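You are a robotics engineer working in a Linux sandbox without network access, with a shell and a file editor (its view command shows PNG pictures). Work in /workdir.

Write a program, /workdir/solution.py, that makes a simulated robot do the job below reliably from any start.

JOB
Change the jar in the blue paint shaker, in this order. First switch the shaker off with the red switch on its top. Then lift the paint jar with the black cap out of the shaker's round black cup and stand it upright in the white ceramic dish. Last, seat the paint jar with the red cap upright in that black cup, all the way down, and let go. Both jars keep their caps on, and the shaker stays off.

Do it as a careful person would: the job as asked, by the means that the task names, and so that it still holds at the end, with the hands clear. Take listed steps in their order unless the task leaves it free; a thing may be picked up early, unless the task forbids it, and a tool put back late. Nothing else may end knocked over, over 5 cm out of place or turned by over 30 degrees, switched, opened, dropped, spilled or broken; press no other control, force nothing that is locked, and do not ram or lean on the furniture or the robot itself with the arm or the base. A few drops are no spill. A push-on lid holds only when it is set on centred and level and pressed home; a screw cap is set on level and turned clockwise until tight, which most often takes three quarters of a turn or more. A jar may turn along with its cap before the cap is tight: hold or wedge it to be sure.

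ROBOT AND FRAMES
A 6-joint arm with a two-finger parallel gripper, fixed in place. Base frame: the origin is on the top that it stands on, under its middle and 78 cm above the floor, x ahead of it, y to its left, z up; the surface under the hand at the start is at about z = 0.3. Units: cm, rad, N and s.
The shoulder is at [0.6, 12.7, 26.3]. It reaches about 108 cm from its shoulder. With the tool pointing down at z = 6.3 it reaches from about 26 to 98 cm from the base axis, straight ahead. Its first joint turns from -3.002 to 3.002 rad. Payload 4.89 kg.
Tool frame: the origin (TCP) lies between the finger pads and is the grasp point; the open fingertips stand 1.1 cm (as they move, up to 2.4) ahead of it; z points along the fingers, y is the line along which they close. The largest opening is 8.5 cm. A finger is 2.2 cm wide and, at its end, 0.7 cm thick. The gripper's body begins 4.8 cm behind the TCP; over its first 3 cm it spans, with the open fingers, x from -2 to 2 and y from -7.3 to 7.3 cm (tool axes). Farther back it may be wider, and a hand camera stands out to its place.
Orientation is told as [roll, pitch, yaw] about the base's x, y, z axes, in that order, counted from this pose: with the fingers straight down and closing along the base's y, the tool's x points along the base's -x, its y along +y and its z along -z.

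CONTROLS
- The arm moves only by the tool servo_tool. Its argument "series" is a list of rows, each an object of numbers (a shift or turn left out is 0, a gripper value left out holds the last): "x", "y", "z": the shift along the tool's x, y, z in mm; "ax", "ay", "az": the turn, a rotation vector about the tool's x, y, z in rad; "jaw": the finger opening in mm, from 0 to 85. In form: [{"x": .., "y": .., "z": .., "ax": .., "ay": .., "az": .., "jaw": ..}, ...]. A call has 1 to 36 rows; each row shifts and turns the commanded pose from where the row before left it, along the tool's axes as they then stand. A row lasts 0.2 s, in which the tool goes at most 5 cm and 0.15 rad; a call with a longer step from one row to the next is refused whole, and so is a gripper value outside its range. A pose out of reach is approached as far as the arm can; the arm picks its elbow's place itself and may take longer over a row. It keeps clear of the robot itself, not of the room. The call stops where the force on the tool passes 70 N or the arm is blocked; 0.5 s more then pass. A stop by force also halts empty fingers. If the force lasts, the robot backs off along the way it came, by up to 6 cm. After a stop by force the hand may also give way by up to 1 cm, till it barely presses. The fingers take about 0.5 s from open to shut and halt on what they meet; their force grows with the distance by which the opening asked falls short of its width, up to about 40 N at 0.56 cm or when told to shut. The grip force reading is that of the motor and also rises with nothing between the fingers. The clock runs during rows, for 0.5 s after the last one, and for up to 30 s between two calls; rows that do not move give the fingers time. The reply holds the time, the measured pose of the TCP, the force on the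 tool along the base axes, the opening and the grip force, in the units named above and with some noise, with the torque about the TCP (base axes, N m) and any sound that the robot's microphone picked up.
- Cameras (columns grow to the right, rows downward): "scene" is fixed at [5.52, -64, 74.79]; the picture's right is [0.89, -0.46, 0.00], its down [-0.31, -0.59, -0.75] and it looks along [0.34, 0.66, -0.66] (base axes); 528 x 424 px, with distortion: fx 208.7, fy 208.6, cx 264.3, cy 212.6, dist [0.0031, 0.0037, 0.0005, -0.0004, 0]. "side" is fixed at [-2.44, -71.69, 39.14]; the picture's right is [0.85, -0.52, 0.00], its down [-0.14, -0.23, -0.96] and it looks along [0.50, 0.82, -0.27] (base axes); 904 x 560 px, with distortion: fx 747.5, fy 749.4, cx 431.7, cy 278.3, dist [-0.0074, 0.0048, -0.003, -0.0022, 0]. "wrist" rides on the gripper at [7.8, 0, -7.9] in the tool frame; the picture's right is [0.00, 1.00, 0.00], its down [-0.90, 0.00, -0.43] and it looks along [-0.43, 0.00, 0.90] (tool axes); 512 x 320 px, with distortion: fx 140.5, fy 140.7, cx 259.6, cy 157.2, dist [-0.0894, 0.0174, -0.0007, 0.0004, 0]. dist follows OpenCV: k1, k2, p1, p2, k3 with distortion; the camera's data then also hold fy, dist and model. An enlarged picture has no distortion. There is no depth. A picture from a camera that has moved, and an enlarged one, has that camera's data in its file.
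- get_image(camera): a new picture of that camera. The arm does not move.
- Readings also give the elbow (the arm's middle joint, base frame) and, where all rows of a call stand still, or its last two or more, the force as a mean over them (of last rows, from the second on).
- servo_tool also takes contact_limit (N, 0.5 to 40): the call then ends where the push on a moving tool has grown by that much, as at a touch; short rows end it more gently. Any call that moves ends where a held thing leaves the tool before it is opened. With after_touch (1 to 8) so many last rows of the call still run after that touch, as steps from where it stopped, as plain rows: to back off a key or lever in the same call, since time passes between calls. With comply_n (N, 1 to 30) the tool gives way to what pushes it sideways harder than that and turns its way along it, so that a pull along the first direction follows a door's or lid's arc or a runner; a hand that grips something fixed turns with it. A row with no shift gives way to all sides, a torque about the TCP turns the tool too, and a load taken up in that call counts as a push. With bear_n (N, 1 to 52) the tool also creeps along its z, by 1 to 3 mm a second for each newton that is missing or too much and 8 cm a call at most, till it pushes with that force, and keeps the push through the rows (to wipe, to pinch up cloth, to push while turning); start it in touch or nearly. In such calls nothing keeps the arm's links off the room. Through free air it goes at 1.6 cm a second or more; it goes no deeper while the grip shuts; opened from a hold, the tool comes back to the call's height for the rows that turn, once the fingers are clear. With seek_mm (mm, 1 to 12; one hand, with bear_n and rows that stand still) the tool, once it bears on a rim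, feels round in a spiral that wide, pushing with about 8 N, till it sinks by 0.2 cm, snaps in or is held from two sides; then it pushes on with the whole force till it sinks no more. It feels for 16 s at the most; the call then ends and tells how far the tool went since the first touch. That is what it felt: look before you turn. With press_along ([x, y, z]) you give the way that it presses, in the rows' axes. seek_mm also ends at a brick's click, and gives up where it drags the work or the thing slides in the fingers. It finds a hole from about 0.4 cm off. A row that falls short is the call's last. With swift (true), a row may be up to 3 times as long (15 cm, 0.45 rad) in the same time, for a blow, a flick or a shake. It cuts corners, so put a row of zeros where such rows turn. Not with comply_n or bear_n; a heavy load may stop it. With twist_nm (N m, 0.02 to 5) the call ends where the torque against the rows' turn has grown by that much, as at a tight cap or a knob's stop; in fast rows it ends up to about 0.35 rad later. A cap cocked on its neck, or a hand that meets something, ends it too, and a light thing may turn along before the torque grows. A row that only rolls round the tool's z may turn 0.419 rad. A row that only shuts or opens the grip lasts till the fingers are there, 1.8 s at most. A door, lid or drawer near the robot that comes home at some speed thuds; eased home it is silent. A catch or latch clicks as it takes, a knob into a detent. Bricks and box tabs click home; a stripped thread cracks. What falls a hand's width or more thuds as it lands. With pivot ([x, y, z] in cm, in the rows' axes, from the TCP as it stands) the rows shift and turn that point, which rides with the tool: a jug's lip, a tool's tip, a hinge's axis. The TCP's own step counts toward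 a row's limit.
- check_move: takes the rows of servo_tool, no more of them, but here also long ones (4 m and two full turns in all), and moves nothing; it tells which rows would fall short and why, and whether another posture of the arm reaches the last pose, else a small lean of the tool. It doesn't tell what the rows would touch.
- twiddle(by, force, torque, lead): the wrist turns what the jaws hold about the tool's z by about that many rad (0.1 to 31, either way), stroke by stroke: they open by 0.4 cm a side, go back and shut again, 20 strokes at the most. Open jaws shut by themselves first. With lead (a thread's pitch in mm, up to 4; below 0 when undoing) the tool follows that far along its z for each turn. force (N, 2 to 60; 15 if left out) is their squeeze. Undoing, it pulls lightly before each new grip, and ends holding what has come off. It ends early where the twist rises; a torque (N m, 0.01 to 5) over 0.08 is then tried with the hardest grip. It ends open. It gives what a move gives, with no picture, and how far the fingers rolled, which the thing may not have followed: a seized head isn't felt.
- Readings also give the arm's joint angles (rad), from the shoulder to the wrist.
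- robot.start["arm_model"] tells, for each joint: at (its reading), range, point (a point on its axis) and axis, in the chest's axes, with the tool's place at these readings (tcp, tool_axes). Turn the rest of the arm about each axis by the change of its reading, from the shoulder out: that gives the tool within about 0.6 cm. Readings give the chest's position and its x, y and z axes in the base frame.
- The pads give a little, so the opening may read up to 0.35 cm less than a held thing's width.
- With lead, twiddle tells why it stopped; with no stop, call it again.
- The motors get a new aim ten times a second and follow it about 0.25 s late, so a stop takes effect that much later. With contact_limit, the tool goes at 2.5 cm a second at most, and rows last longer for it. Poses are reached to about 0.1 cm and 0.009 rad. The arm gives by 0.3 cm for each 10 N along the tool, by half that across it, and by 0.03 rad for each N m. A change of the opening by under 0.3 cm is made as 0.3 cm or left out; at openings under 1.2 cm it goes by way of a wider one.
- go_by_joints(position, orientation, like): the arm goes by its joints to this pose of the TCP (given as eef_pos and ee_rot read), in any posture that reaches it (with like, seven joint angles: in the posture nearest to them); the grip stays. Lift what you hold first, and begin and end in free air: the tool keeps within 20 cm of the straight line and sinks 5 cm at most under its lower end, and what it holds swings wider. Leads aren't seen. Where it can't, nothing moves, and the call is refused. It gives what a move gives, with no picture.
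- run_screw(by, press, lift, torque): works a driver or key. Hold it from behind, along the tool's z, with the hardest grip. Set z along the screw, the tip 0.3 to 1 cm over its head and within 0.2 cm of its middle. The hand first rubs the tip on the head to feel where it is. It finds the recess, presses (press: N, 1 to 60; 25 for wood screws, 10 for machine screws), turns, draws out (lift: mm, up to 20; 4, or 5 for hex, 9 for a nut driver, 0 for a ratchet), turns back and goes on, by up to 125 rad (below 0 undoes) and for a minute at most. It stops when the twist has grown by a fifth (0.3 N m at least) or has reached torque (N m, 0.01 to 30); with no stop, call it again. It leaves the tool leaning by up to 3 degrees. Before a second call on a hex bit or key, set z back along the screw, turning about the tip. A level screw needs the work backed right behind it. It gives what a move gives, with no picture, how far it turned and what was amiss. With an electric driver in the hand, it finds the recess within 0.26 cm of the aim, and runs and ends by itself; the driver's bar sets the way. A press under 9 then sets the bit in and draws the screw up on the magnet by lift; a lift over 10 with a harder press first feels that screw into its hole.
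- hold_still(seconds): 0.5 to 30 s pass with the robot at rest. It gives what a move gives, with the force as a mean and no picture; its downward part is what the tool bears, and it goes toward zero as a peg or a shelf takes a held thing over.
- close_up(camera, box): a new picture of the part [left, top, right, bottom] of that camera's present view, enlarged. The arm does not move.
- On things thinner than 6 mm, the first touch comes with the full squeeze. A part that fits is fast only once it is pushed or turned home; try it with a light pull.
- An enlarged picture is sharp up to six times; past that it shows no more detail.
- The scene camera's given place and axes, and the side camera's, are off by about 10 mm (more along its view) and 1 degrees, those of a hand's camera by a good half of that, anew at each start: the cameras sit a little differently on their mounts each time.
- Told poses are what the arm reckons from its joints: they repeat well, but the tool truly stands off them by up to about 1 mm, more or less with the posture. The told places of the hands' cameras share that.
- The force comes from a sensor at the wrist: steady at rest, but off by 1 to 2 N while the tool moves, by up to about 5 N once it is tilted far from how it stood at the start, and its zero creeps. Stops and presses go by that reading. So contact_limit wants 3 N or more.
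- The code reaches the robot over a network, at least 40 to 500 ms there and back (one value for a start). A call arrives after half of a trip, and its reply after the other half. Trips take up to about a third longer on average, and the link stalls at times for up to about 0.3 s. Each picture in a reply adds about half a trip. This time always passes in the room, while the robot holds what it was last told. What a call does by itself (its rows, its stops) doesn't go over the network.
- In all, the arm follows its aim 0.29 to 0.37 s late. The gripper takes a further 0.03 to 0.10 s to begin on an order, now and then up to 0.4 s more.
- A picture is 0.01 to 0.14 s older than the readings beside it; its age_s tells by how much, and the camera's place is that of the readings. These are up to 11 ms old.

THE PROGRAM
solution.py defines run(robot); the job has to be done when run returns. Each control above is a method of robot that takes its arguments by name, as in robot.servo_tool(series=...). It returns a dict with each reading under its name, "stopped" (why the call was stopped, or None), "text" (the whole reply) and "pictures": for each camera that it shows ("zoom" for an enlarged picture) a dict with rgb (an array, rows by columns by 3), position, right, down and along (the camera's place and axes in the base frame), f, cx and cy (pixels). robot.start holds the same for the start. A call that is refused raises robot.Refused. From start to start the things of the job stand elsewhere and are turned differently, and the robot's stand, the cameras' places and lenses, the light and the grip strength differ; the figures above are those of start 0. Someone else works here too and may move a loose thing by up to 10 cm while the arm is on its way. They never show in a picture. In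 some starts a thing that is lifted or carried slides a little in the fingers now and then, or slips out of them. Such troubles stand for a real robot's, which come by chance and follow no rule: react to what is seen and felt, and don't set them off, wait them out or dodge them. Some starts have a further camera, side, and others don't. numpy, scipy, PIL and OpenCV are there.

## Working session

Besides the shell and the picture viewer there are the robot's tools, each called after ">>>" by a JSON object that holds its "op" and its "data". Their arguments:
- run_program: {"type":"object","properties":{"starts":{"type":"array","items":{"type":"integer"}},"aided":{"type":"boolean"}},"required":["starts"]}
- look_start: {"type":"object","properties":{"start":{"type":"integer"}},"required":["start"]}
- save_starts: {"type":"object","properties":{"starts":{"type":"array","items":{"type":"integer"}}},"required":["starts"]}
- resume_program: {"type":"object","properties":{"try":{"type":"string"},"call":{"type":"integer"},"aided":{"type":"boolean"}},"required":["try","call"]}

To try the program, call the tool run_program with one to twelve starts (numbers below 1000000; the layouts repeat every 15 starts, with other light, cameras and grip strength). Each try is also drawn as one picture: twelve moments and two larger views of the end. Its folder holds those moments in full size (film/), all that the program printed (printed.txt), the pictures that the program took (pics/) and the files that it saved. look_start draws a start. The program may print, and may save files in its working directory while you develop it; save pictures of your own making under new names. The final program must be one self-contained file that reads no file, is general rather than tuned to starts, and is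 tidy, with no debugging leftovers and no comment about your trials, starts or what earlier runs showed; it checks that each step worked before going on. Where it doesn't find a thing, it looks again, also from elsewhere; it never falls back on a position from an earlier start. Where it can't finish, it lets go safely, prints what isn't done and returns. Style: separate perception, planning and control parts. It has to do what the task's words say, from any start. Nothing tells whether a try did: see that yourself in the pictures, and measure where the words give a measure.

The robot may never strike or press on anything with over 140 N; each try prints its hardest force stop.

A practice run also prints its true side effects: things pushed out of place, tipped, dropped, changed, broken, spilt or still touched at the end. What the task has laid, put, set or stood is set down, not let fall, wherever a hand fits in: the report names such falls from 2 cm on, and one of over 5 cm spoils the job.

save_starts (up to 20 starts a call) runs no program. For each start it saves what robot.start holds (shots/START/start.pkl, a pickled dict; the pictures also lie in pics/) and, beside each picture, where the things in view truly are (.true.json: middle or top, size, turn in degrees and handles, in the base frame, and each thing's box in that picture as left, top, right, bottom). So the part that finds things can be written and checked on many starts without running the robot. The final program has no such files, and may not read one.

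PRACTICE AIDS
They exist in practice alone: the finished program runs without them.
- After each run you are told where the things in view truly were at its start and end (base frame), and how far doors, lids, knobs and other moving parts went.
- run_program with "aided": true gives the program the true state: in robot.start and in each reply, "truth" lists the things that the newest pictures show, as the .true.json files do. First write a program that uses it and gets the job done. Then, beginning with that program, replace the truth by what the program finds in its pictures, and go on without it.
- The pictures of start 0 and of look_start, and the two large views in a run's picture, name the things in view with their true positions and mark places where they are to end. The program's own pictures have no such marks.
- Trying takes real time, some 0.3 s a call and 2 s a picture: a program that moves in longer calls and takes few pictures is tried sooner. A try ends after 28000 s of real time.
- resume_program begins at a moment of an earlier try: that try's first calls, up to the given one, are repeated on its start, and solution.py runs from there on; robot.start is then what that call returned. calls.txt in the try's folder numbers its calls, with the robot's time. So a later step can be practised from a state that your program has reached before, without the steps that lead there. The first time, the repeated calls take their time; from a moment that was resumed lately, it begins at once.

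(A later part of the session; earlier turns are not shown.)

```bash
cd /workdir && ls && cat mk.sh && wc -l src/*.py && cat src/a_head.py
```

```text
armm.py
bench.py
cam.py
capcases.py
core.py
ds.py
dv.py
e1.py
e2.py
e3.py
e4.py
e5.py
e6.py
e7.py
e8.py
ed.py
lampfit.py
lsum.sh
mk.sh
mounts.pkl
old
pics
proto.py
proto2.py
runs
shk.pkl
shk_s.pkl
shots
show.py
solution.py
src
src_013
start0
t1.py
t10.py
t11.py
t12.py
t13.py
t14.py
t15.py
t16.py
t17.py
t18.py
t19.py
t2.py
t20.py
t21.py
t22.py
t23.py
t24.py
t3.py
t30.py
t31.py
t32.py
t33.py
t34.py
t35.py
t36.py
t37.py
t38.py
t39.py
t4.py
t40.py
t41.py
t5.py
t6.py
t7.py
t8.py
t9.py
t_cal.py
t_px.py
tr.py
v
#!/bin/sh
cd /workdir; cat src/a_head.py src/b_see.py src/c_plan.py src/d_act.py > core.py
for x in "$@"; do :; done
cat core.py "$@" > solution.py; python -c "import ast;ast.parse(open('solution.py').read())"; wc -l core.py
  114 src/a_head.py
  450 src/b_see.py
  265 src/c_plan.py
  435 src/d_act.py
   58 src/z_dev.py
   52 src/z_lay.py
 1374 total
"""Changes the jar in the paint shaker.

Switches the shaker off, moves the black-capped jar from its cup to the dish and seats the
red-capped jar in the cup. Lengths are in cm and angles in rad. The shaker's frame has its
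origin on the bench under the cup, its x toward the shaker's back and its z up.
"""
from contextlib import suppress
from functools import partial
from itertools import combinations, islice
from operator import itemgetter

import cv2
import numpy as np
from numpy.linalg import norm
from scipy.ndimage import maximum_filter
from scipy.optimize import least_squares
from scipy.sparse import coo_matrix
from scipy.sparse.csgraph import dijkstra
from scipy.spatial.transform import Rotation

UP = np.array([0.0, 0.0, 1.0])

# Shapes of the things.
HOUSING = np.array([[-7.1, -5.0, 0.0], [3.9, 5.0, 4.8]])
ROCKER = np.array([-5.05, -2.7, 5.3])
CUP_FLOOR, CUP_RIM = 5.6, 7.7
JAR_HEIGHT, JAR_RADIUS, CAP_HEIGHT, CAP_RADIUS = 4.77, 1.75, 1.2, 1.58
JAR_BANDS = ((1.66, 1.43), (1.75, 2.86), (1.78, 4.32))  # radius, and depth under the cap's top
CAP_SHAPE = ((1.6, 0.0), (1.6, CAP_HEIGHT))
GLASS_SHAPE = ((1.45, 1.6), (1.72, 2.1), (1.72, 4.35), (1.45, 4.55))
DISH_FLOOR, DISH_RIM, DISH_RADIUS = 0.4, 2.5, 5.0

# The bench, in the shaker's frame.
WALL_BEHIND_SHAKER = 11.0
OPEN_BENCH = np.array([[-65.0, -30.0, 0.0], [-25.0, 25.0, 0.0]])
LOW_BOXES = np.array([[[-120.0, -120.0, -3.0], [20.0, 120.0, 0.5]],  # the top itself
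                      [[-46.1, -5.6, 0.0], [-35.9, 40.0, 7.7]],  # the model truck
                      [[-19.0, -15.5, 0.0], [-13.0, 22.0, 6.5]],  # its boom
                      HOUSING])

# The robot: its stand in the base frame, how near its wrist may fold to its shoulder, and
# capsules round the hand and a held jar in the tool's frame.
STAND = np.array([[-10.5, -21.5, 0.0], [16.0, 12.0, 10.8]])
FOLD_LIMIT = 15.2
HAND_PARTS = [((3.7, 0, -11.5), (8.5, 0, -9.4), 2.4), ((-5, 0, -8), (-5, 0, -10.5), 2.2),
              ((0, -5.2, -5.5), (0, 5.2, -5.5), 2.2), ((0, -3.2, -1), (0, 3.2, -1), 1.6),
              ((0, 0, 1), (0.9, 0, 4), 1.9)]

# How a jar is held and carried.
GRIP_POINT = np.array([0.0, 0.0, 1.2])
GRIP_BELOW_TOP = 0.8
GRIP_LEAN, LOWEST_LEAN = 0.25, -1.1
CARRY_HEIGHT = 13.7
JAW_OPEN_MM = 54


class Trouble(Exception):
    """A part of the job did not go as it should."""


def unit(v):
    v = np.asarray(v, float)
    return v / norm(v, axis=-1, keepdims=True)


def wrapped(angle):
    return (angle + np.pi) % (2 * np.pi) - np.pi


def at_height(point, z):
    return np.array([point[0], point[1], z], float)


def apart(a, b):
    """The level distance of two points."""
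    return np.hypot(a[0] - b[0], a[1] - b[1])


def box_gap(points, box):
    return norm(np.maximum(np.maximum(box[0] - points, points - box[1]), 0), axis=-1)


def lattice(low, high, counts):
    return np.stack(np.meshgrid(*map(np.linspace, low, high, counts)), -1).reshape(-1, len(low))


def ring(radius, start=0.0, end=2 * np.pi, count=60):
    """Points of a level arc about the origin."""
    turn = start + (end - start) * (np.arange(count) + 0.5) / count
    return radius * np.stack([np.cos(turn), np.sin(turn), 0 * turn], -1)


class Frame:
    """Where a thing is, and how it is turned about the plumb line."""

    def __init__(self, origin, yaw=0.0):
        self.origin, self.yaw = np.array(origin, float), yaw
        self.axes = Rotation.from_euler("z", yaw).as_matrix()

    def to_base(self, points):
        return self.origin + np.asarray(points, float) @ self.axes.T

    def from_base(self, points):
        return (points - self.origin) @ self.axes


class LooseJar(Frame):
    """A jar in any way of resting: the frame is where to grip it, and its foot is tilted out toward x."""

    def __init__(self, middle, top_to_foot):
        self.middle, self.tilt = middle, np.arccos(-top_to_foot[2])
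        self.to_foot = JAR_HEIGHT - CAP_HEIGHT / 2 if self.tilt < 2.2 else JAR_HEIGHT / 2
        grip = middle + (JAR_HEIGHT / 2 - self.to_foot) * top_to_foot
        super().__init__(at_height(grip, max(grip[2], 2.0)), np.arctan2(top_to_foot[1], top_to_foot[0]))
```

```bash
cd /workdir && cat src/b_see.py
```

```text
# ---------------------------------------------------------------- perception

class View:
    """A picture with the geometry of its camera; mount is a correction in the camera's own axes."""

    def __init__(self, picture, mount=(0.0,) * 6):
        self.rgb = np.ascontiguousarray(picture["rgb"])
        self.size = np.array(self.rgb.shape[1::-1])
        told = np.array([picture["right"], picture["down"], picture["along"]], float).T
        self.place = picture["position"] + told @ mount[:3]
        self.axes = told @ Rotation.from_rotvec(mount[3:]).as_matrix()
        self.focal = np.array([picture["f"], picture.get("fy", picture["f"])])
        self.middle = np.array([picture["cx"], picture["cy"]]) - 0.5
        self.dist = np.array(picture.get("dist", np.zeros(5)), float)

    def project(self, points):
        local = (points - self.place) @ self.axes
        x, y = np.moveaxis(local[..., :2] / np.maximum(local[..., 2:], 1e-3), -1, 0)
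        if self.dist.any():
            k1, k2, p1, p2, k3 = self.dist
            rr = np.minimum(x * x + y * y, 9.0)
            radial = 1 + rr * (k1 + rr * (k2 + rr * k3))
            x, y = (x * radial + 2 * p1 * x * y + p2 * (rr + 2 * x * x),
                    y * radial + p1 * (rr + 2 * y * y) + 2 * p2 * x * y)
        return np.clip(np.stack([x, y], -1) * self.focal + self.middle, -9999, 9999)

    def sees(self, points, margin=0):
        pixels = self.project(points)
        return ((pixels >= margin) & (pixels <= self.size - 1 - margin)).all(-1)

    def sample(self, image, points):
        """The image's values where a list or a table of points falls."""
        pixels = self.project(points).astype(np.float32)
        values = cv2.remap(image, pixels.reshape(len(pixels), -1, 2), None, cv2.INTER_LINEAR)
        return values.reshape(pixels.shape[:-1] + image.shape[2:])

    def log_colour(self, blur):
        return np.log(cv2.GaussianBlur(self.rgb.astype(np.float32), (0, 0), blur) + 10)

    def facing(self, point):
        """Axes at a point: level and toward the camera, across that, and up."""
        toward = unit(at_height(self.place - point, 0) + [1e-6, 0, 0])
        return np.c_[toward, np.cross(UP, toward), UP]

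    def silhouette(self, points, count):
        """Points spread evenly along the outline of a convex body, given points of its surface."""
        pixels = self.project(points)
        hull = cv2.convexHull(pixels.astype(np.float32), returnPoints=False)[:, 0]
        hull = np.r_[hull, hull[0]]
        run = np.r_[0, np.cumsum(norm(np.diff(pixels[hull], axis=0), axis=1))]
        even = np.linspace(0, run[-1], count, endpoint=False)
        return np.array([np.interp(even, run, column) for column in points[hull].T]).T


class Edges:
    """Tells how well outlines follow the colour steps in a view."""

    def __init__(self, view, blur):
        self.view, self.reach, self.image = view, 1.2 * blur, view.log_colour(blur)

    def score(self, outlines):
        """A value from 0 to 1 for each case; an outline is a table of points with a row for each case."""
        return np.concatenate([self._steps(outline) for outline in outlines], axis=1).mean(1)

    def _steps(self, outline):
        pixels = self.view.project(outline)
        along = np.gradient(pixels, axis=1)
        across = self.reach * along[..., ::-1] * [1, -1] / (norm(along, axis=-1, keepdims=True) + 1e-9)
        a, b = (cv2.remap(self.image, (pixels + side * across).astype(np.float32), None, cv2.INTER_LINEAR,
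                          borderMode=cv2.BORDER_REPLICATE) for side in (1, -1))
        step = norm(a - b, axis=-1)
        return step / (step + 0.2) * ((pixels > 0) & (pixels < self.view.size - 1)).all(-1)


class Grain:
    """Tells how well the edges in a view run along an outline; edges that cross it count against it."""

    def __init__(self, view, blur):
        image = view.log_colour(blur)
        slope = 2.4 * blur * (np.gradient(image, axis=1) + 1j * np.gradient(image, axis=0))
        size = norm(slope, axis=-1)
        field = (slope ** 2).sum(-1) / (size * (size + 0.2) + 1e-9)
        self.view, self.field = view, np.dstack([field.real, field.imag]).astype(np.float32)

    def score(self, outline, tangents):
        across = -(tangents @ [1, 1j]) ** 2
        return (self.view.sample(self.field, outline) * np.c_[across.real, across.imag]).sum(-1).mean(-1)


def best_of(score, rows):
    values = np.concatenate([score(part) for part in np.array_split(rows, len(rows) // 4000 + 1)])
    return rows[np.argmax(values)], values.max()


def climb(score, guess, span, counts=9, rounds=5):
    """The best parameters near a guess and their score, by ever finer grids; score takes rows of them."""
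    best, span = np.array(guess, float), np.array(span, float)
    for _ in range(rounds):
        counts = np.where(span > 0, counts, 1)
        best, value = best_of(score, lattice(best - span, best + span, counts))
        span, counts = span * 2.2 / np.maximum(counts - 1, 1), 5
    return best, value


def tints(view):
    """For each pixel, how much it looks like each of the job's colours."""
    def ramp(values, low, high):
        return np.clip((values - low) / (high - low), 0, 1).astype(np.float32)

    r, g, b = np.moveaxis(view.log_colour(0.7), -1, 0)
    return {"blue": ramp(b - r, -0.05, 0.15) * ramp(b - g, 0.45, 0.3),
            "red": ramp(r - g, 0.4, 0.65) * ramp(g - b, 0.85, 0.6),
            "reddish": ramp(r - g, 0.27, 0.45) * ramp(g - b, 0.85, 0.6),
            "black": ramp(np.maximum(r, b) - np.percentile(r, 80), -0.45, -0.7) * ramp(r - g, 0.85, 0.6)}


def level_grid(middle, half, pitch):
    """A square table of points in the level plane through middle."""
    ticks = np.arange(-half, half + pitch / 2, pitch)
    x, y = np.meshgrid(ticks, ticks)
    return np.stack([x, y, 0 * x], -1) + middle


def peaks(values, grid, least, count):
    """The places of the highest local maxima, best first."""
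    found = (values == maximum_filter(values, 11)) & (values > least)
    return grid[found][np.argsort(-values[found])[:count]]


def correlate(values, kernel):
    return cv2.filter2D(values.astype(np.float32), -1, kernel.astype(np.float32), borderType=cv2.BORDER_CONSTANT)


def blobs(view, tint, radius, middle, half, count):
    """Places on middle's level where a tinted disc of about this radius stands out."""
    grid = level_grid(middle, half, radius / 4)
    plan, seen = view.sample(tint, grid), view.sees(grid)
    reach = norm(level_grid(0, 7, 1), axis=-1)
    inner, outer = (correlate(plan * seen, mask) / np.maximum(correlate(seen, mask), 0.6 * mask.sum())
                    for mask in (reach <= 3.6, (reach > 5) & (reach <= 7)))
    return peaks(inner - outer, grid, 0.2, count)


def circles(view, radius, middle, half, count):
    """Places on middle's level round which edges follow a circle of this radius."""
    grid = level_grid(middle, half, radius / 12)
    plan = np.log(cv2.GaussianBlur(view.sample(view.rgb, grid).astype(np.float32), (0, 0), 1.0) + 10)
    slope = np.gradient(plan, axis=1) + 1j * np.gradient(plan, axis=0)
    field = (slope ** 2).sum(-1) / ((abs(slope) ** 2).sum(-1) + 0.05 ** 2) * view.sees(grid, 3)
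    spoke = level_grid(0, 14, 1) @ [1, 1j, 0]
    band = np.clip(1.5 - abs(abs(spoke) - 12), 0, 1)
    kernel = np.exp(2j * np.angle(spoke)) * band / band.sum()
    return peaks(correlate(field.real, kernel.real) + correlate(field.imag, kernel.imag), grid, 0.35, count)


def placed(points, rows):
    """Points of a thing's own frame in the base frame, once for each row of (x, y, yaw)."""
    flat = (points[:, 0] + 1j * points[:, 1]) * np.exp(1j * rows[:, 2:3]) + rows[:, :1] + 1j * rows[:, 1:2]
    return np.stack([flat.real, flat.imag, np.broadcast_to(points[:, 2], flat.shape)], -1)


def shared_specks(first, second, grid):
    """Rays, each in its camera's axes, to specks that both views show near the grid's level."""
    def texture(view):
        grey = np.log(view.sample(view.rgb, grid).astype(np.float32).mean(2) + 10)
        band = cv2.GaussianBlur(grey, (0, 0), 1.2) - cv2.GaussianBlur(grey, (0, 0), 8)
        return (128 + 120 * np.tanh(5 * band)).astype(np.uint8)

    def flow(source, target, cells):
        return cv2.calcOpticalFlowPyrLK(source, target, cells, None, winSize=(21, 21), maxLevel=4)[0]

    a, b = texture(first), texture(second)
    shared = (first.sees(grid, 15) & second.sees(grid, 15)).astype(np.uint8)
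    corners = cv2.goodFeaturesToTrack(a, 250, 0.03, 10, mask=shared, blockSize=7)
    if corners is None:
        return np.zeros((2, 0, 3))
    found = flow(a, b, corners)
    good = norm(flow(b, a, found) - corners, axis=2)[:, 0] < 0.5
    steps = np.array([grid[0, 1], grid[1, 0]]) - grid[0, 0]
    return [(grid[0, 0] + cells[good, 0] @ steps - view.place) @ view.axes
            for view, cells in ((first, corners), (second, found))]


def fit_mount(pictures, spot):
    """How the wrist camera sits off its told place, from views of one spot; None if they disagree."""
    grid, mount = level_grid(spot, 18, 0.07), np.zeros(6)
    pairs = list(combinations(range(len(pictures)), 2))

    def misses(trial, specks):
        views = [View(picture, trial) for picture in pictures]
        gaps = [unit(np.cross(a @ views[i].axes.T, b @ views[j].axes.T)) @ (views[i].place - views[j].place)
                for (i, j), (a, b) in zip(pairs, specks)]
        return np.concatenate(gaps + [trial / [30, 30, 30, 0.6, 0.6, 0.6]])

    for _ in range(3):
        specks = [shared_specks(View(pictures[i], mount), View(pictures[j], mount), grid) for i, j in pairs]
        fit = least_squares(misses, mount, args=(specks,), loss="cauchy", f_scale=0.03,
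                            x_scale=[1, 1, 1, 0.03, 0.03, 0.03])
        mount = fit.x
    return mount if np.sum(abs(fit.fun) < 0.05) > max(60, 0.4 * len(fit.fun)) else None


def fit_shaker(view, guess, yaws):
    """The shaker's frame in a close-up, and how far its blue top, red rocker and black cup agree with it."""
    tint = tints(view)
    tint["black"] *= 1 - tint["blue"]
    top = lattice((-6.2, -4.2, 4.7), (3.0, 4.2, 4.7), (7, 7, 1))
    parts = {"blue": top[(norm(top[:, :2], axis=1) > 2.9) & (norm(top - ROCKER, axis=1) > 1.6)],
             "reddish": ROCKER + lattice((-0.6, -0.4, 0), (0.6, 0.4, 0), (3, 2, 1)),
             "black": ring(1.9, count=10) + 6.5 * UP}

    def shares(rows):
        return np.array([view.sample(tint[name], placed(points, rows)).mean(1) for name, points in parts.items()])

    cases = lattice((-5, -5, yaws[0]), (5, 5, yaws[1]), (21, 21, 49)) + at_height(guess, 0)
    best = best_of(lambda rows: [2, 1, 1] @ shares(rows), cases)[0]
    ball = np.vstack([ring(0.7 * np.cos(a), count=16) + 0.7 * np.sin(a) * UP for a in np.linspace(-1.5, 1.5, 9)])
    housing = (lattice(HOUSING[0] + 0.7, HOUSING[1] - 0.7, (2, 2, 2))[:, None] + ball).reshape(-1, 3)
    rocker = ROCKER + lattice((-1.0, -0.62, -0.5), (1.0, 0.62, 0.1), (2, 2, 2))
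    for blur, span in ((3.0, (0.9, 0.9, 0.15)), (1.3, (0.25, 0.25, 0.04))):
        edges, frame = Edges(view, blur), Frame(at_height(best, 0), best[2])
        outlines = [frame.from_base(view.silhouette(frame.to_base(body), count))
                    for body, count in ((housing, 80), (rocker, 20))]
        best = climb(lambda rows: edges.score([placed(line, rows) for line in outlines]), best, span, rounds=4)[0]
    return Frame(at_height(best, 0), best[2]), shares(best[None]).prod()


def fit_cup(view, guess):
    """The middle of the cup's mouth, from the near sides of its rim and its foot; None if they don't show."""
    axes, edges = view.facing(guess), Edges(view, 1.2)
    arcs = [(ring(radius, -half, half, count) + z * UP) @ axes.T for radius, z, half, count in
            ((2.33, CUP_RIM, 1.9, 40), (1.95, CUP_RIM, 1.5, 30), (2.33, 5.33, 1.3, 30))]
    best, fit = climb(lambda rows: edges.score([arc + rows[:, None] for arc in arcs]),
                      at_height(guess, 0), (0.7, 0.7, 0), 29)
    return at_height(best, CUP_RIM) if fit > 0.3 else None


def cap_skin(view, top):
    """Points about a cap's top: on its near wall, and on the top itself, which glare may pale."""
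    wall = np.vstack([ring(CAP_RADIUS, -0.9, 0.9, 10) - drop * UP for drop in (0.4, 0.8)])
    return np.vstack([wall @ view.facing(top).T, ring(1.2, count=14)])


def fit_cap(view, colour, guess, aside, rise):
    """The middle of a level cap's top within aside of the guess's ray and rise of its height, or None."""
    axes = view.facing(guess)
    axes[:, 2] = (view.place - guess) / (view.place - guess)[2]
    rim, skin, tint = ring(CAP_RADIUS), cap_skin(view, guess), tints(view)[colour]

    def score(edges, rows):
        tops = (guess + rows @ axes.T)[:, None]
        return edges.score([tops + rim]) + 0.3 * view.sample(tint, tops + skin).mean(1)

    coarse, fine = Edges(view, 2.2), Edges(view, 1.2)
    span = np.array([aside, aside, rise])
    best = climb(partial(score, coarse), np.zeros(3), span, 2 * (span / [0.2, 0.2, 0.6]).astype(int) + 3, 2)[0]
    top = guess + axes @ climb(partial(score, fine), best, (0.15, 0.15, 0.5), 7)[0]
    on, inside, outside = fine.score([top + np.array([1, 0.85, 1.15])[:, None, None] * rim])
    return top if on - (inside + outside) / 2 > 0.2 and view.sample(tint, top + skin).mean() > 0.53 else None


def jar_outline(view, middle, top_to_foot, pitch):
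    """Points that show of a jar's outline, its tangents in the picture there, and points on the cap's near side."""
    across = unit(np.cross(top_to_foot, view.place - middle) + 1e-6)
    axes = np.array([np.cross(across, top_to_foot), across, top_to_foot])

    def skin(shape, *arc):
        return middle + np.vstack([ring(radius, *arc) + (drop - JAR_HEIGHT / 2) * UP for radius, drop in shape]) @ axes

    near, far = (view.silhouette(skin(shape, 0, 2 * np.pi, 36), int(girth / pitch))
                 for shape, girth in ((CAP_SHAPE, 11), (GLASS_SHAPE, 13)))
    if top_to_foot @ (view.place - middle) > 0:
        near, far = far, near
    cover = view.project(near).astype(np.float32)
    shows = [True] * len(near) + [cv2.pointPolygonTest(cover, tuple(p), False) < 0 for p in view.project(far)]
    tangents = np.vstack([unit(np.roll(p, -1, 0) - np.roll(p, 1, 0)) for p in map(view.project, (near, far))])
    return np.vstack([near, far])[shows], tangents[shows], skin(((1.5, 0.3), (1.5, 0.9)), -1, 1, 4)


def fit_loose_jar(views, colour, guess, aside, rise):
    """A jar in any way of resting, within aside of the guess's first ray and rise of its height; or None."""
    coarse, fine = ([Grain(view, max(1.0, blur * view.focal[0] / norm(view.place - guess))) for view in views]
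                    for blur in (0.16, 0.06))
    tinted = [tints(view)[colour] for view in views]

    def best_shift(grains, pitch, middle, axis, shifts):
        edge = colouring = 0
        for grain, tint in zip(grains, tinted):
            outline, tangents, skin = jar_outline(grain.view, middle, axis, pitch)
            edge += grain.score(outline + shifts[:, None], tangents) / len(views)
            colouring += grain.view.sample(tint, skin + shifts[:, None]).mean(1) / len(views)
        i = np.argmax(edge + 0.3 * colouring)
        return edge[i] + 0.3 * colouring[i], middle + shifts[i], axis

    def refined(fit):
        for grains, step in ((coarse, 0.2), (coarse, 0.2), (fine, 0.1), (fine, 0.05)):
            shifts = step * lattice((-1.5,) * 3, (1.5,) * 3, (5, 5, 5)) * [1, 1, rise > 0]
            fit = max((best_shift(grains, 0.25, fit[1], unit(fit[2] + step * way), shifts)
                       for way in np.vstack([np.zeros(3), np.eye(3), -np.eye(3)])), key=itemgetter(0))
        return fit

    span, sight = np.array([aside, aside, rise]), views[0].place - guess
    shifts = lattice(-span, span, 2 * (span / [0.3, 0.3, 0.6]).astype(int) + 1) @ np.r_[np.eye(2, 3), [sight / sight[2]]]
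    axes = np.vstack([ring(np.sin(tilt), count=round(16 * np.sin(tilt)) or 1) - np.cos(tilt) * UP
                      for tilt in np.linspace(0, np.pi, 9)])
    rough = sorted((best_shift(coarse, 0.7, guess, axis, shifts) for axis in axes), key=itemgetter(0))
    score, middle, axis = max(map(refined, rough[-6:]), key=itemgetter(0))
    _log('SCORE %.3f' % score, len(views), [v.n for v in views], colour, middle.round(2).tolist(), axis.round(2).tolist(), guess.round(2).tolist(), aside, rise)
    return LooseJar(middle, axis) if score > 0.62 else None


def fit_held_jar(view, guess, hinge):
    """The middle of a gripped jar's top and the jar's axis; it can tip only about the level hinge."""
    axes = np.c_[np.cross(hinge, UP), hinge, UP]
    to_near_side = view.facing(guess).T @ axes
    outlines = [ring(CAP_RADIUS, count=48)] + [(ring(radius, -1.2, 1.2, 20) - drop * UP) @ to_near_side
                                               for radius, drop in JAR_BANDS]

    def score(edges, rows):
        tipped = Rotation.from_rotvec(rows[:, 3:] * [0, -1, 0]).as_matrix()
        fit = edges.score([guess + (line @ tipped + rows[:, None, :3]) @ axes.T for line in outlines])
        return fit - 0.15 * abs(rows[:, 3])

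    coarse, fine = Edges(view, 2.5), Edges(view, 1.2)
    rough = [climb(partial(score, coarse), (0, 0, -0.7, 0), span, (9, 5, 15, 9), 2)[0]
             for span in ((0.6, 0.3, 1.4, 0), (0.8, 0.3, 1.4, 0.4))]
    fits = [climb(partial(score, fine), row, (0.25, 0.1, 0.25, 0.05), 7, 4) for row in rough]
    best = max(fits, key=lambda fit: fit[1])[0]
    return guess + axes @ best[:3], Rotation.from_rotvec(best[3] * hinge).apply(UP)


def fit_slide(view, top):
    """How far a cap whose top was at that place has since slid down in the fingers."""
    edges, rim = Edges(view, 1.5), ring(CAP_RADIUS)
    return top[2] - climb(lambda rows: edges.score([rows[:, None] + rim]), top - 0.8 * UP, (0.1, 0.1, 1.2), (3, 3, 25))[0][2]


def fit_rim(view, guess, half_arc, span):
    """The middle of the dish's floor, if the part of its rim toward the camera shows; else None."""
    edges, arc = Edges(view, 1.5), ring(DISH_RADIUS, -half_arc, half_arc) @ view.facing(guess).T
    best, fit = climb(lambda rows: edges.score([rows[:, None] + arc]), at_height(guess, DISH_RIM), (span, span, 0), 15)
    return at_height(best, DISH_FLOOR) if fit > 0.62 else None


def fit_dish(view, guess):
    """The middle of the dish's floor in a close-up, if a white bowl of its size is there; else None."""
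    colour = view.log_colour(1.0)
    for middle in circles(view, DISH_RADIUS, at_height(guess, DISH_RIM), 9, 2):
        r, g, b = np.percentile(view.sample(colour, np.vstack([ring(3.2), ring(4.0)]) + middle - UP), 65, axis=0)
        around = np.median(view.sample(colour, ring(7.5) + at_height(middle, 0))[:, 2])
        if -0.5 < b - r < 0.15 and abs(r - g) < 0.22 and b > around + 0.05:
            return fit_rim(view, middle, np.pi, 0.5)
    return None


class Eyes:
    """Takes pictures and finds the job's things in them; a finder yields what it finds, likeliest first."""

    def __init__(self, robot, arm):
        self.robot, self.arm = robot, arm
        self.cameras = sorted(robot.start["pictures"], key=lambda name: name != "wrist")
        self.mounts = {camera: np.zeros(6) for camera in self.cameras}
        wrist = View(robot.start["pictures"]["wrist"])
        self.wrist_in_tool = arm.in_tool(wrist.place), arm.axes.T @ wrist.axes

    def look(self, camera="wrist"):
        return View(self.robot.get_image(camera=camera)["pictures"][camera], self.mounts[camera])

    def enlarged(self, point, half, camera="wrist"):
        """An enlarged picture that shows the room for about half cm above and below a point."""
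        picture = dict(self.robot.start["pictures"][camera])
        if camera == "wrist":
            place, axes = self.wrist_in_tool
            picture["position"] = self.arm.in_base(place)
            picture["right"], picture["down"], picture["along"] = (self.arm.axes @ axes).T
        view = View(picture, self.mounts[camera])
        share = 2.2 * half * view.focal[1] / norm(point - view.place) / view.size[1]
        reach = np.clip(share, 1 / 6, 1) * view.size / 2
        middle = np.clip(view.project(point), reach, view.size - reach)
        box = [int(round(side)) for side in np.r_[middle - reach, middle + reach]]
        return self.robot.close_up(camera=camera, box=box)["pictures"]["zoom"]

    def close_up(self, point, half, camera="wrist"):
        return View(self.enlarged(point, half, camera), self.mounts[camera])

    @staticmethod
    def _area(near, z):
        """Middle and half width of the level square to search: round a thing's last place, or all within reach."""
        return (z * UP, 100) if near is None else (at_height(near.origin, z), 22)

    def weighed_shakers(self, camera, near=None):
        """The shaker's frame, with a weight for how sure its place is."""
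        view = self.look(camera)
        yaws = (-np.pi, np.pi) if near is None else (near.yaw - 1, near.yaw + 1)
        for place in blobs(view, tints(view)["blue"], 5.5, *self._area(near, 4), count=4):
            frame, fit = fit_shaker(self.close_up(place + UP, 9, camera), place, yaws)
            if fit > 0.2:
                sight = view.place - place
                yield frame, (fit * sight[2] / (sight @ sight)) ** 2

    def shakers(self, camera, near=None):
        return (frame for frame, _ in self.weighed_shakers(camera, near))

    def cup(self, shaker):
        return fit_cup(self.close_up(shaker.to_base(7 * UP), 4.5), shaker.to_base(CUP_RIM * UP))

    def dishes(self, camera, near=None):
        for place in circles(self.look(camera), DISH_RADIUS, *self._area(near, DISH_RIM), count=3):
            middle = fit_dish(self.close_up(place, 10, camera), place)
            if middle is not None:
                yield Frame(middle)

    def cap(self, colour, guess):
        """The top of a standing jar that is expected close under the hand."""
        return fit_cap(self.close_up(guess - UP, 4.5), colour, guess, 1.0, 1.2)

    def jars(self, colour, camera, near=None):
        """Standing jars, each as a frame at the middle of its top."""
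        top = None if near is None else self.cap(colour, near.origin)
        if top is not None:
            yield Frame(top)
        view = self.look(camera)
        for z in (JAR_HEIGHT, CUP_FLOOR + JAR_HEIGHT):
            for place in blobs(view, tints(view)[colour], JAR_RADIUS, *self._area(near, z), count=3):
                top = fit_cap(self.close_up(place, 5, camera), colour, place, 2.0, 0 if near is None else 2.8)
                if top is not None:
                    yield Frame(top)

    def loose_jars(self, colour, camera, near=None):
        """Jars in any way of resting, as far as one view tells; only the wrist camera can tell their height."""
        view = self.look(camera)
        z, rise = (5.5, 3.6) if camera == "wrist" else (2.4, 0)
        for place in blobs(view, tints(view)[colour], JAR_RADIUS, *self._area(near, z), count=8):
            jar = fit_loose_jar([self.close_up(place, 6, camera)], colour, place, 1.8, rise)
            if jar is not None:
                yield jar

    def held_jar(self, colour):
        """The foot and the axis of the jar in the fingers."""
        guess = self.arm.in_base(GRIP_POINT) + GRIP_BELOW_TOP * UP
        view = self.close_up(guess - 2.5 * UP, 4.5)
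        top, axis = fit_held_jar(view, guess, unit(at_height(self.arm.axes[:, 1], 0)))
        if view.sample(tints(view)[colour], top + cap_skin(view, top)).mean() < 0.3:
            return None
        return top - JAR_HEIGHT * axis, axis

    def slide(self, top):
        return fit_slide(self.close_up(top - UP, 4.5), top)
```

```bash
cd /workdir && cat src/c_plan.py
```

```text
# ---------------------------------------------------------------- planning

def tool_axes(yaw, lean):
    """The tool's axes when its fingers lean from plumb toward the heading yaw."""
    yaw, lean = np.broadcast_arrays(yaw, lean)
    ahead = np.stack([np.cos(yaw), np.sin(yaw), 0 * yaw], -1)
    y = np.cross(UP, ahead)
    z = np.sin(lean)[..., None] * ahead - np.cos(lean)[..., None] * UP
    return np.stack([np.cross(y, z), y, z], -1)


class Pose:
    """A place of the TCP, with the hand's heading and its lean away from plumb."""

    def __init__(self, place, yaw, lean=0.0):
        self.place, self.yaw, self.lean = np.array(place, float), yaw, lean

    @classmethod
    def gripping(cls, point, yaw, lean, in_tool=GRIP_POINT):
        """The pose that brings a point given in the tool's frame to a point of the room."""
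        return cls(point - tool_axes(yaw, lean) @ in_tool, yaw, lean)

    @property
    def axes(self):
        return tool_axes(self.yaw, self.lean)

    def shifted(self, by):
        return Pose(self.place + by, self.yaw, self.lean)

    def carrying(self):
        """The same pose at carrying height."""
        return Pose.gripping(at_height(self.place + self.axes @ GRIP_POINT, CARRY_HEIGHT), self.yaw, self.lean)

    def row(self):
        return np.r_[self.place, self.yaw, self.lean]


def beads(corners, radius, gap=3.0):
    """Spheres (x, y, z, radius) strung along a line of corners."""
    corners = np.array(corners, float)
    runs = [np.linspace(a, b, int(norm(b - a) / gap) + 1, endpoint=False)
            for a, b in zip(corners, corners[1:])]
    middles = np.vstack(runs + [corners[-1:]])
    return np.c_[middles, np.full(len(middles), radius)]


def bench_obstacles():
    """What stands or hangs above carrying height at the bench, as spheres in the shaker's frame."""
    mouth, axis = np.array([-21.5, 8.0, 52.5]), unit([0.40, -0.17, 0.90])
    a = unit(np.cross(axis, [0, 1, 0]))
    turn = np.linspace(0, 2 * np.pi, 13)[:, None]
    rim = mouth + 1.4 * axis + 4.5 * (np.cos(turn) * a + np.sin(turn) * np.cross(axis, a))
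    lamp = [beads(rim, 1.9), beads([mouth + 4 * axis], 5.2), beads([mouth + 8 * axis, mouth + 11 * axis], 2.8),
            beads([(-15.5, 5.5, 62), (4.4, -24.3, 47.4), (4, -25, 5)], 1.8, 4.0)]
    lens = [(-45.7, 55), (-45.7, 43.1), (-44.7, 40.8), (-42.4, 39.8),
            (-37.2, 39.8), (-34.9, 40.8), (-33.9, 43.1), (-33.9, 55)]
    magnifier = [beads([(x, y, 47.4) for x, y in lens], 1.6), beads([(-49.4, 45.5, 47.4), (-49.4, 52, 47.4)], 0.7),
                 beads([(-29.4, 48.8, 48.5), (1, 59, 55)], 2.5, 4.0)]
    pots = [beads([(-26, -25, 6), (-14, -25, 6), (-10, -25, 11)], 3.6, 6.0)]
    truck_cab = [beads([(-41, 35, 5.5)], 5.5)]
    return np.vstack(lamp + magnifier + pots + truck_cab)


class Planner:
    """Keeps the links and the hand off the bench's obstacles, the wall and the robot's own stand."""

    def __init__(self, start, shaker):
        model = start["arm_model"]
        joint = np.array(model["point"]) + start["chest position"]
        side = np.array(model["axis"][1])
        across = lambda v: norm(v - (v @ side) * side)
        self.shoulder = joint[0]
        self.offsets = [(joint[i] - joint[0]) @ side for i in (1, 4, 5)]
        self.upper, self.fore = across(joint[3] - joint[1]), across(joint[4] - joint[3])
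        self.link = abs((joint[6] - joint[5]) @ model["axis"][5])
        self.hand = norm(np.array(model["tcp"]) - model["point"][6]) + abs(joint[5][2] - joint[6][2])
        self.roll_range = model["range"][6]
        self.shunned = []
        self.anchor(shaker)

    def anchor(self, shaker):
        self.shaker = shaker
        self.spheres = bench_obstacles()
        self.spheres[:, :3] = shaker.to_base(self.spheres[:, :3])

    def bearing(self, place):
        return np.arctan2(place[1] - self.shoulder[1], place[0] - self.shoulder[0])

    def _links(self, rows):
        """Capsules of arm and hand at each pose, and whether the joints reach it."""
        axes = tool_axes(rows[:, 3], rows[:, 4])
        at = lambda *p: rows[:, :3] + axes @ np.array(p, float)
        out_upper, out_fore, out_wrist = self.offsets
        wrist = at(0, 0, -self.hand)
        rel = wrist - self.shoulder
        radius = np.hypot(rel[:, 0], rel[:, 1])
        swing = np.arctan2(rel[:, 1], rel[:, 0]) - np.arcsin(out_wrist / np.maximum(radius, out_wrist))
        ahead = np.c_[np.cos(swing), np.sin(swing), 0 * swing]
        side = np.cross(UP, ahead)
        link = unit(np.cross(axes[:, :, 2], side))
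        knee = wrist - self.link * link
        far, high = ((knee - self.shoulder) * ahead).sum(1), knee[:, 2] - self.shoulder[2]
        span = np.hypot(far, high)
        cosine = (self.upper ** 2 + span ** 2 - self.fore ** 2) / (2 * self.upper * span)
        rise = (np.arctan2(high, far) + np.arccos(np.clip(cosine, -1, 1)))[:, None]
        elbow = self.shoulder + self.upper * (np.cos(rise) * ahead + np.sin(rise) * UP)
        arm = [(self.shoulder + out_upper * side, elbow + out_upper * side, 5.0),
               (elbow + (out_upper + 1) * side, elbow + (out_fore + 2) * side, 5.5),
               (elbow + out_fore * side, knee + (out_fore - out_wrist) * side, 3.8),
               (knee + (out_fore - out_wrist - 2) * side, knee, 4.0),
               (knee - link, wrist + link, 4.0)]
        hand = [(at(0, 0, -self.hand - 2), at(0, 0, -7), 4.0)] + [(at(*a), at(*b), r) for a, b, r in HAND_PARTS]
        roll = swing - rows[:, 3]
        reached = (radius > 20) & (span < self.upper + self.fore - 3) \
            & (roll > self.roll_range[0] + 0.3) & (roll < self.roll_range[1] - 0.3)
        return arm, hand, reached

    def clearance(self, rows, slack=0.0):
        """Per pose the least gap of the robot to the obstacles (shrunk by slack), the wall, its stand and itself."""
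        rows = np.atleast_2d(rows)
        arm, hand, reached = self._links(rows)
        middles, radii = self.spheres[:, :3], self.spheres[:, 3] - slack
        gaps = norm(arm[3][0] - self.shoulder, axis=1) - FOLD_LIMIT
        for a, b, radius in arm + hand:
            v = b - a
            vv = (v * v).sum(1)[:, None]
            wv = v @ middles.T - (a * v).sum(1)[:, None]
            ww = (middles ** 2).sum(1) - 2 * a @ middles.T + (a * a).sum(1)[:, None]
            t = np.clip(wv / vv, 0, 1)
            gap = np.sqrt(np.maximum(ww - 2 * t * wv + t * t * vv, 0)) - radii
            gaps = np.minimum(gaps, gap.min(1) - radius)
        for a, b, radius in hand:
            for point in (a, (a + b) / 2, b):
                body = np.hypot(*(point - self.shoulder)[:, :2].T) - 9.0
                wall = WALL_BEHIND_SHAKER - self.shaker.from_base(point)[:, 0]
                gaps = np.minimum(gaps, np.min([box_gap(point, STAND), body, wall], axis=0) - radius)
        return np.where(reached, gaps, -9.0)

    def has_room(self, pose):
        return self.clearance(pose.row(), slack=2.5)[0] > -0.3

    def is_tight(self, poses):
        return self.clearance([pose.row() for pose in poses]).min() < 0

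    def _toll(self, rows):
        return 1 + 60 * np.exp(-np.clip(self.clearance(rows), -6, None) / 1.5)

    def _low_toll(self, poses):
        """The toll of poses near the bench, where the low things on it count as well."""
        rows = np.array([pose.row() for pose in poses])
        arm, hand, _ = self._links(rows)
        gaps = [box_gap(self.shaker.from_base(np.linspace(a, b, 5)), box).min(0) - radius
                for a, b, radius in arm[3:] + hand[:-1] for box in LOW_BOXES]
        return self._toll(rows) + 10 * np.exp(-np.min(gaps, axis=0) / 0.7)

    def shun(self, pose):
        """Has later poses at this place headed another way, if there is room for that."""
        self.shunned.append(pose)

    def hover_pose(self, top):
        """A pose at carrying height, headed so that there is room all the way down to a cap's top at that place."""
        turns = np.radians(np.arange(-150, 151, 10))
        yaws, over = self.bearing(top) + turns, at_height(top, CARRY_HEIGHT)
        cost = 2 * turns ** 2
        for point in (top - GRIP_BELOW_TOP * UP, over):
            cost += self._low_toll([Pose.gripping(point, yaw, GRIP_LEAN) for yaw in yaws])
        for pose in self.shunned:
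            cost += 8 * (apart(pose.place, top) < 5) * np.exp(-((yaws - pose.yaw) / 0.4) ** 2)
        return Pose.gripping(over, yaws[np.argmin(cost)], GRIP_LEAN)

    def views_round(self, point):
        """Poses at carrying height from which the wrist camera sees a point from different sides."""
        yaw = self.hover_pose(at_height(point, CARRY_HEIGHT)).yaw
        poses = [Pose.gripping(point, yaw + turn, GRIP_LEAN).carrying() for turn in (0, 1.3, -1.3, 2.2, -2.2, 0.7, -0.7)]
        return [poses[0]] + [pose for pose in poses[1:] if not self.is_tight([pose])][:2]

    def toppled_grip(self, jar):
        """The pose that takes a toppled jar, headed toward its foot and leaning that way where there is room."""
        bearing = self.bearing(jar.origin)
        choices = lattice((-0.4, 0), (0.4, 0.36), (9, 4))
        poses = [Pose.gripping(jar.origin, bearing + wrapped(jar.yaw + off - bearing), lean) for off, lean in choices]
        return poses[np.argmin(self._low_toll(poses) + 400 * choices[:, 0] ** 2 - 8 * choices[:, 1])]

    def righting_pose(self, jar, grip_lean, floor):
        """The pose that sets a toppled jar down on its foot, or else on its side if it cannot be turned so far."""
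        upright = grip_lean - jar.tilt
        lean = max(upright, LOWEST_LEAN) if upright > LOWEST_LEAN - 0.6 else max(upright + np.pi / 2, -0.8)
        sine, cosine = np.sin(lean - upright), abs(np.cos(lean - upright))
        grip = ((JAR_HEIGHT / 2 - jar.to_foot) * sine, 0, jar.to_foot * cosine + JAR_RADIUS * sine)
        turns = np.radians(np.arange(-120, 121, 10))
        poses = [Pose.gripping(Frame(floor, yaw).to_base(grip), yaw, lean) for yaw in self.bearing(floor) + turns]
        return poses[np.argmin(self._low_toll(poses) + turns ** 2)]

    def _plumb_pose(self, shaker, place):
        bearing = self.bearing(shaker.origin)
        return Pose(shaker.to_base(place), bearing + wrapped(shaker.yaw - bearing))

    def switch_view(self, shaker):
        """A pose beside the shaker from which the wrist camera sees all of its top."""
        return self._plumb_pose(shaker, (-1.5, -6.5, 15.5))

    def switch_pose(self, shaker, z=14.0):
        """A plumb pose whose shut fingertips are over the rocker's front end, which bears the O."""
        return self._plumb_pose(shaker, at_height(ROCKER - [1.5, 0, 0], z))

    def lookouts(self, count=3):
        """For a few roomy spots over the open bench, poses that view the spot from different sides."""
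        def poses(spot):
            return [Pose(spot + z * UP, self.bearing(spot) + turn, lean)
                    for turn, lean, z in ((-0.8, 0, 24), (0, 0.45, 18), (0.8, 0, 24), (0, -0.2, 17))]

        spots = self.shaker.to_base(lattice(*OPEN_BENCH, (9, 12, 1)))
        toll = np.array([self._toll(np.array([pose.row() for pose in poses(spot)])).max() for spot in spots])
        cost = toll + 0.03 * norm(spots - spots.mean(0), axis=1) + 0.03 * abs(norm(spots[:, :2], axis=1) - 55)
        chosen = []
        for i in np.argsort(cost):
            if toll[i] < 8 and all(apart(spots[i], other) > 15 for other in chosen):
                chosen.append(spots[i])
        return [poses(spot) for spot in chosen[:count]]

    def route(self, a, b, step=2.0):
        """Poses from a to b, never lower than both, that trade length against room."""
        def posed(places):
            da, db = norm(places - a.place, axis=1), norm(places - b.place, axis=1)
            t = (da / (da + db + 1e-9))[:, None]
            return np.c_[places, (1 - t) * a.row()[3:] + t * b.row()[3:]]

        def cost(p, q):
            n = int(norm(q - p)) + 2
            return self._toll(posed(np.linspace(p, q, 2 * n + 1)[1::2])).mean() * norm(q - p)

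        if norm(b.place - a.place) < 3 * step:
            return [b]
        low = np.minimum(a.place, b.place) - [14, 14, 0]
        high = np.maximum(a.place, b.place) + [14, 14, 3]
        ticks = [a.place[i] + step * np.arange(np.ceil((low[i] - a.place[i]) / step),
                                               np.floor((high[i] - a.place[i]) / step) + 1) for i in range(3)]
        grid = np.stack(np.meshgrid(*ticks, indexing="ij"), -1)
        cell = np.arange(grid[..., 0].size).reshape(grid.shape[:3])
        grid = grid.reshape(-1, 3)
        toll = self._toll(posed(grid))
        edges = []
        for move in np.array(list(np.ndindex(3, 3, 3))[14:]) - 1:
            i, j = (cell[tuple(slice(max(0, -k), n - max(0, k)) for k, n in zip(way, cell.shape))].ravel()
                    for way in (move, -move))
            edges.append((norm(move) * (toll[i] + toll[j]), i, j))
        weight, i, j = map(np.concatenate, zip(*edges))
        here, goal = (int(np.argmin(norm(grid - p.place, axis=1))) for p in (a, b))
        graph = coo_matrix((weight, (i, j)), shape=(len(grid),) * 2).tocsr()
        toward = dijkstra(graph, directed=False, indices=goal, return_predecessors=True)[1]
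        places = [a.place]
        while here != goal:
            here = toward[here]
            places.append(grid[here])
        places[-1] = b.place
        spent = np.r_[0, np.cumsum([cost(p, q) for p, q in zip(places, places[1:])])]
        corners, i = [a.place], 0
        while i < len(places) - 1:
            i = next(j for j in range(len(places) - 1, i, -1)
                     if cost(places[i], places[j]) <= 1.02 * (spent[j] - spent[i]) + 1e-6)
            corners.append(places[i])
        dense = np.vstack([np.linspace(p, q, int(norm(q - p) / step) + 2)[1:] for p, q in zip(corners, corners[1:])])
        return [Pose(r[:3], r[3], r[4]) for r in posed(dense)]
```

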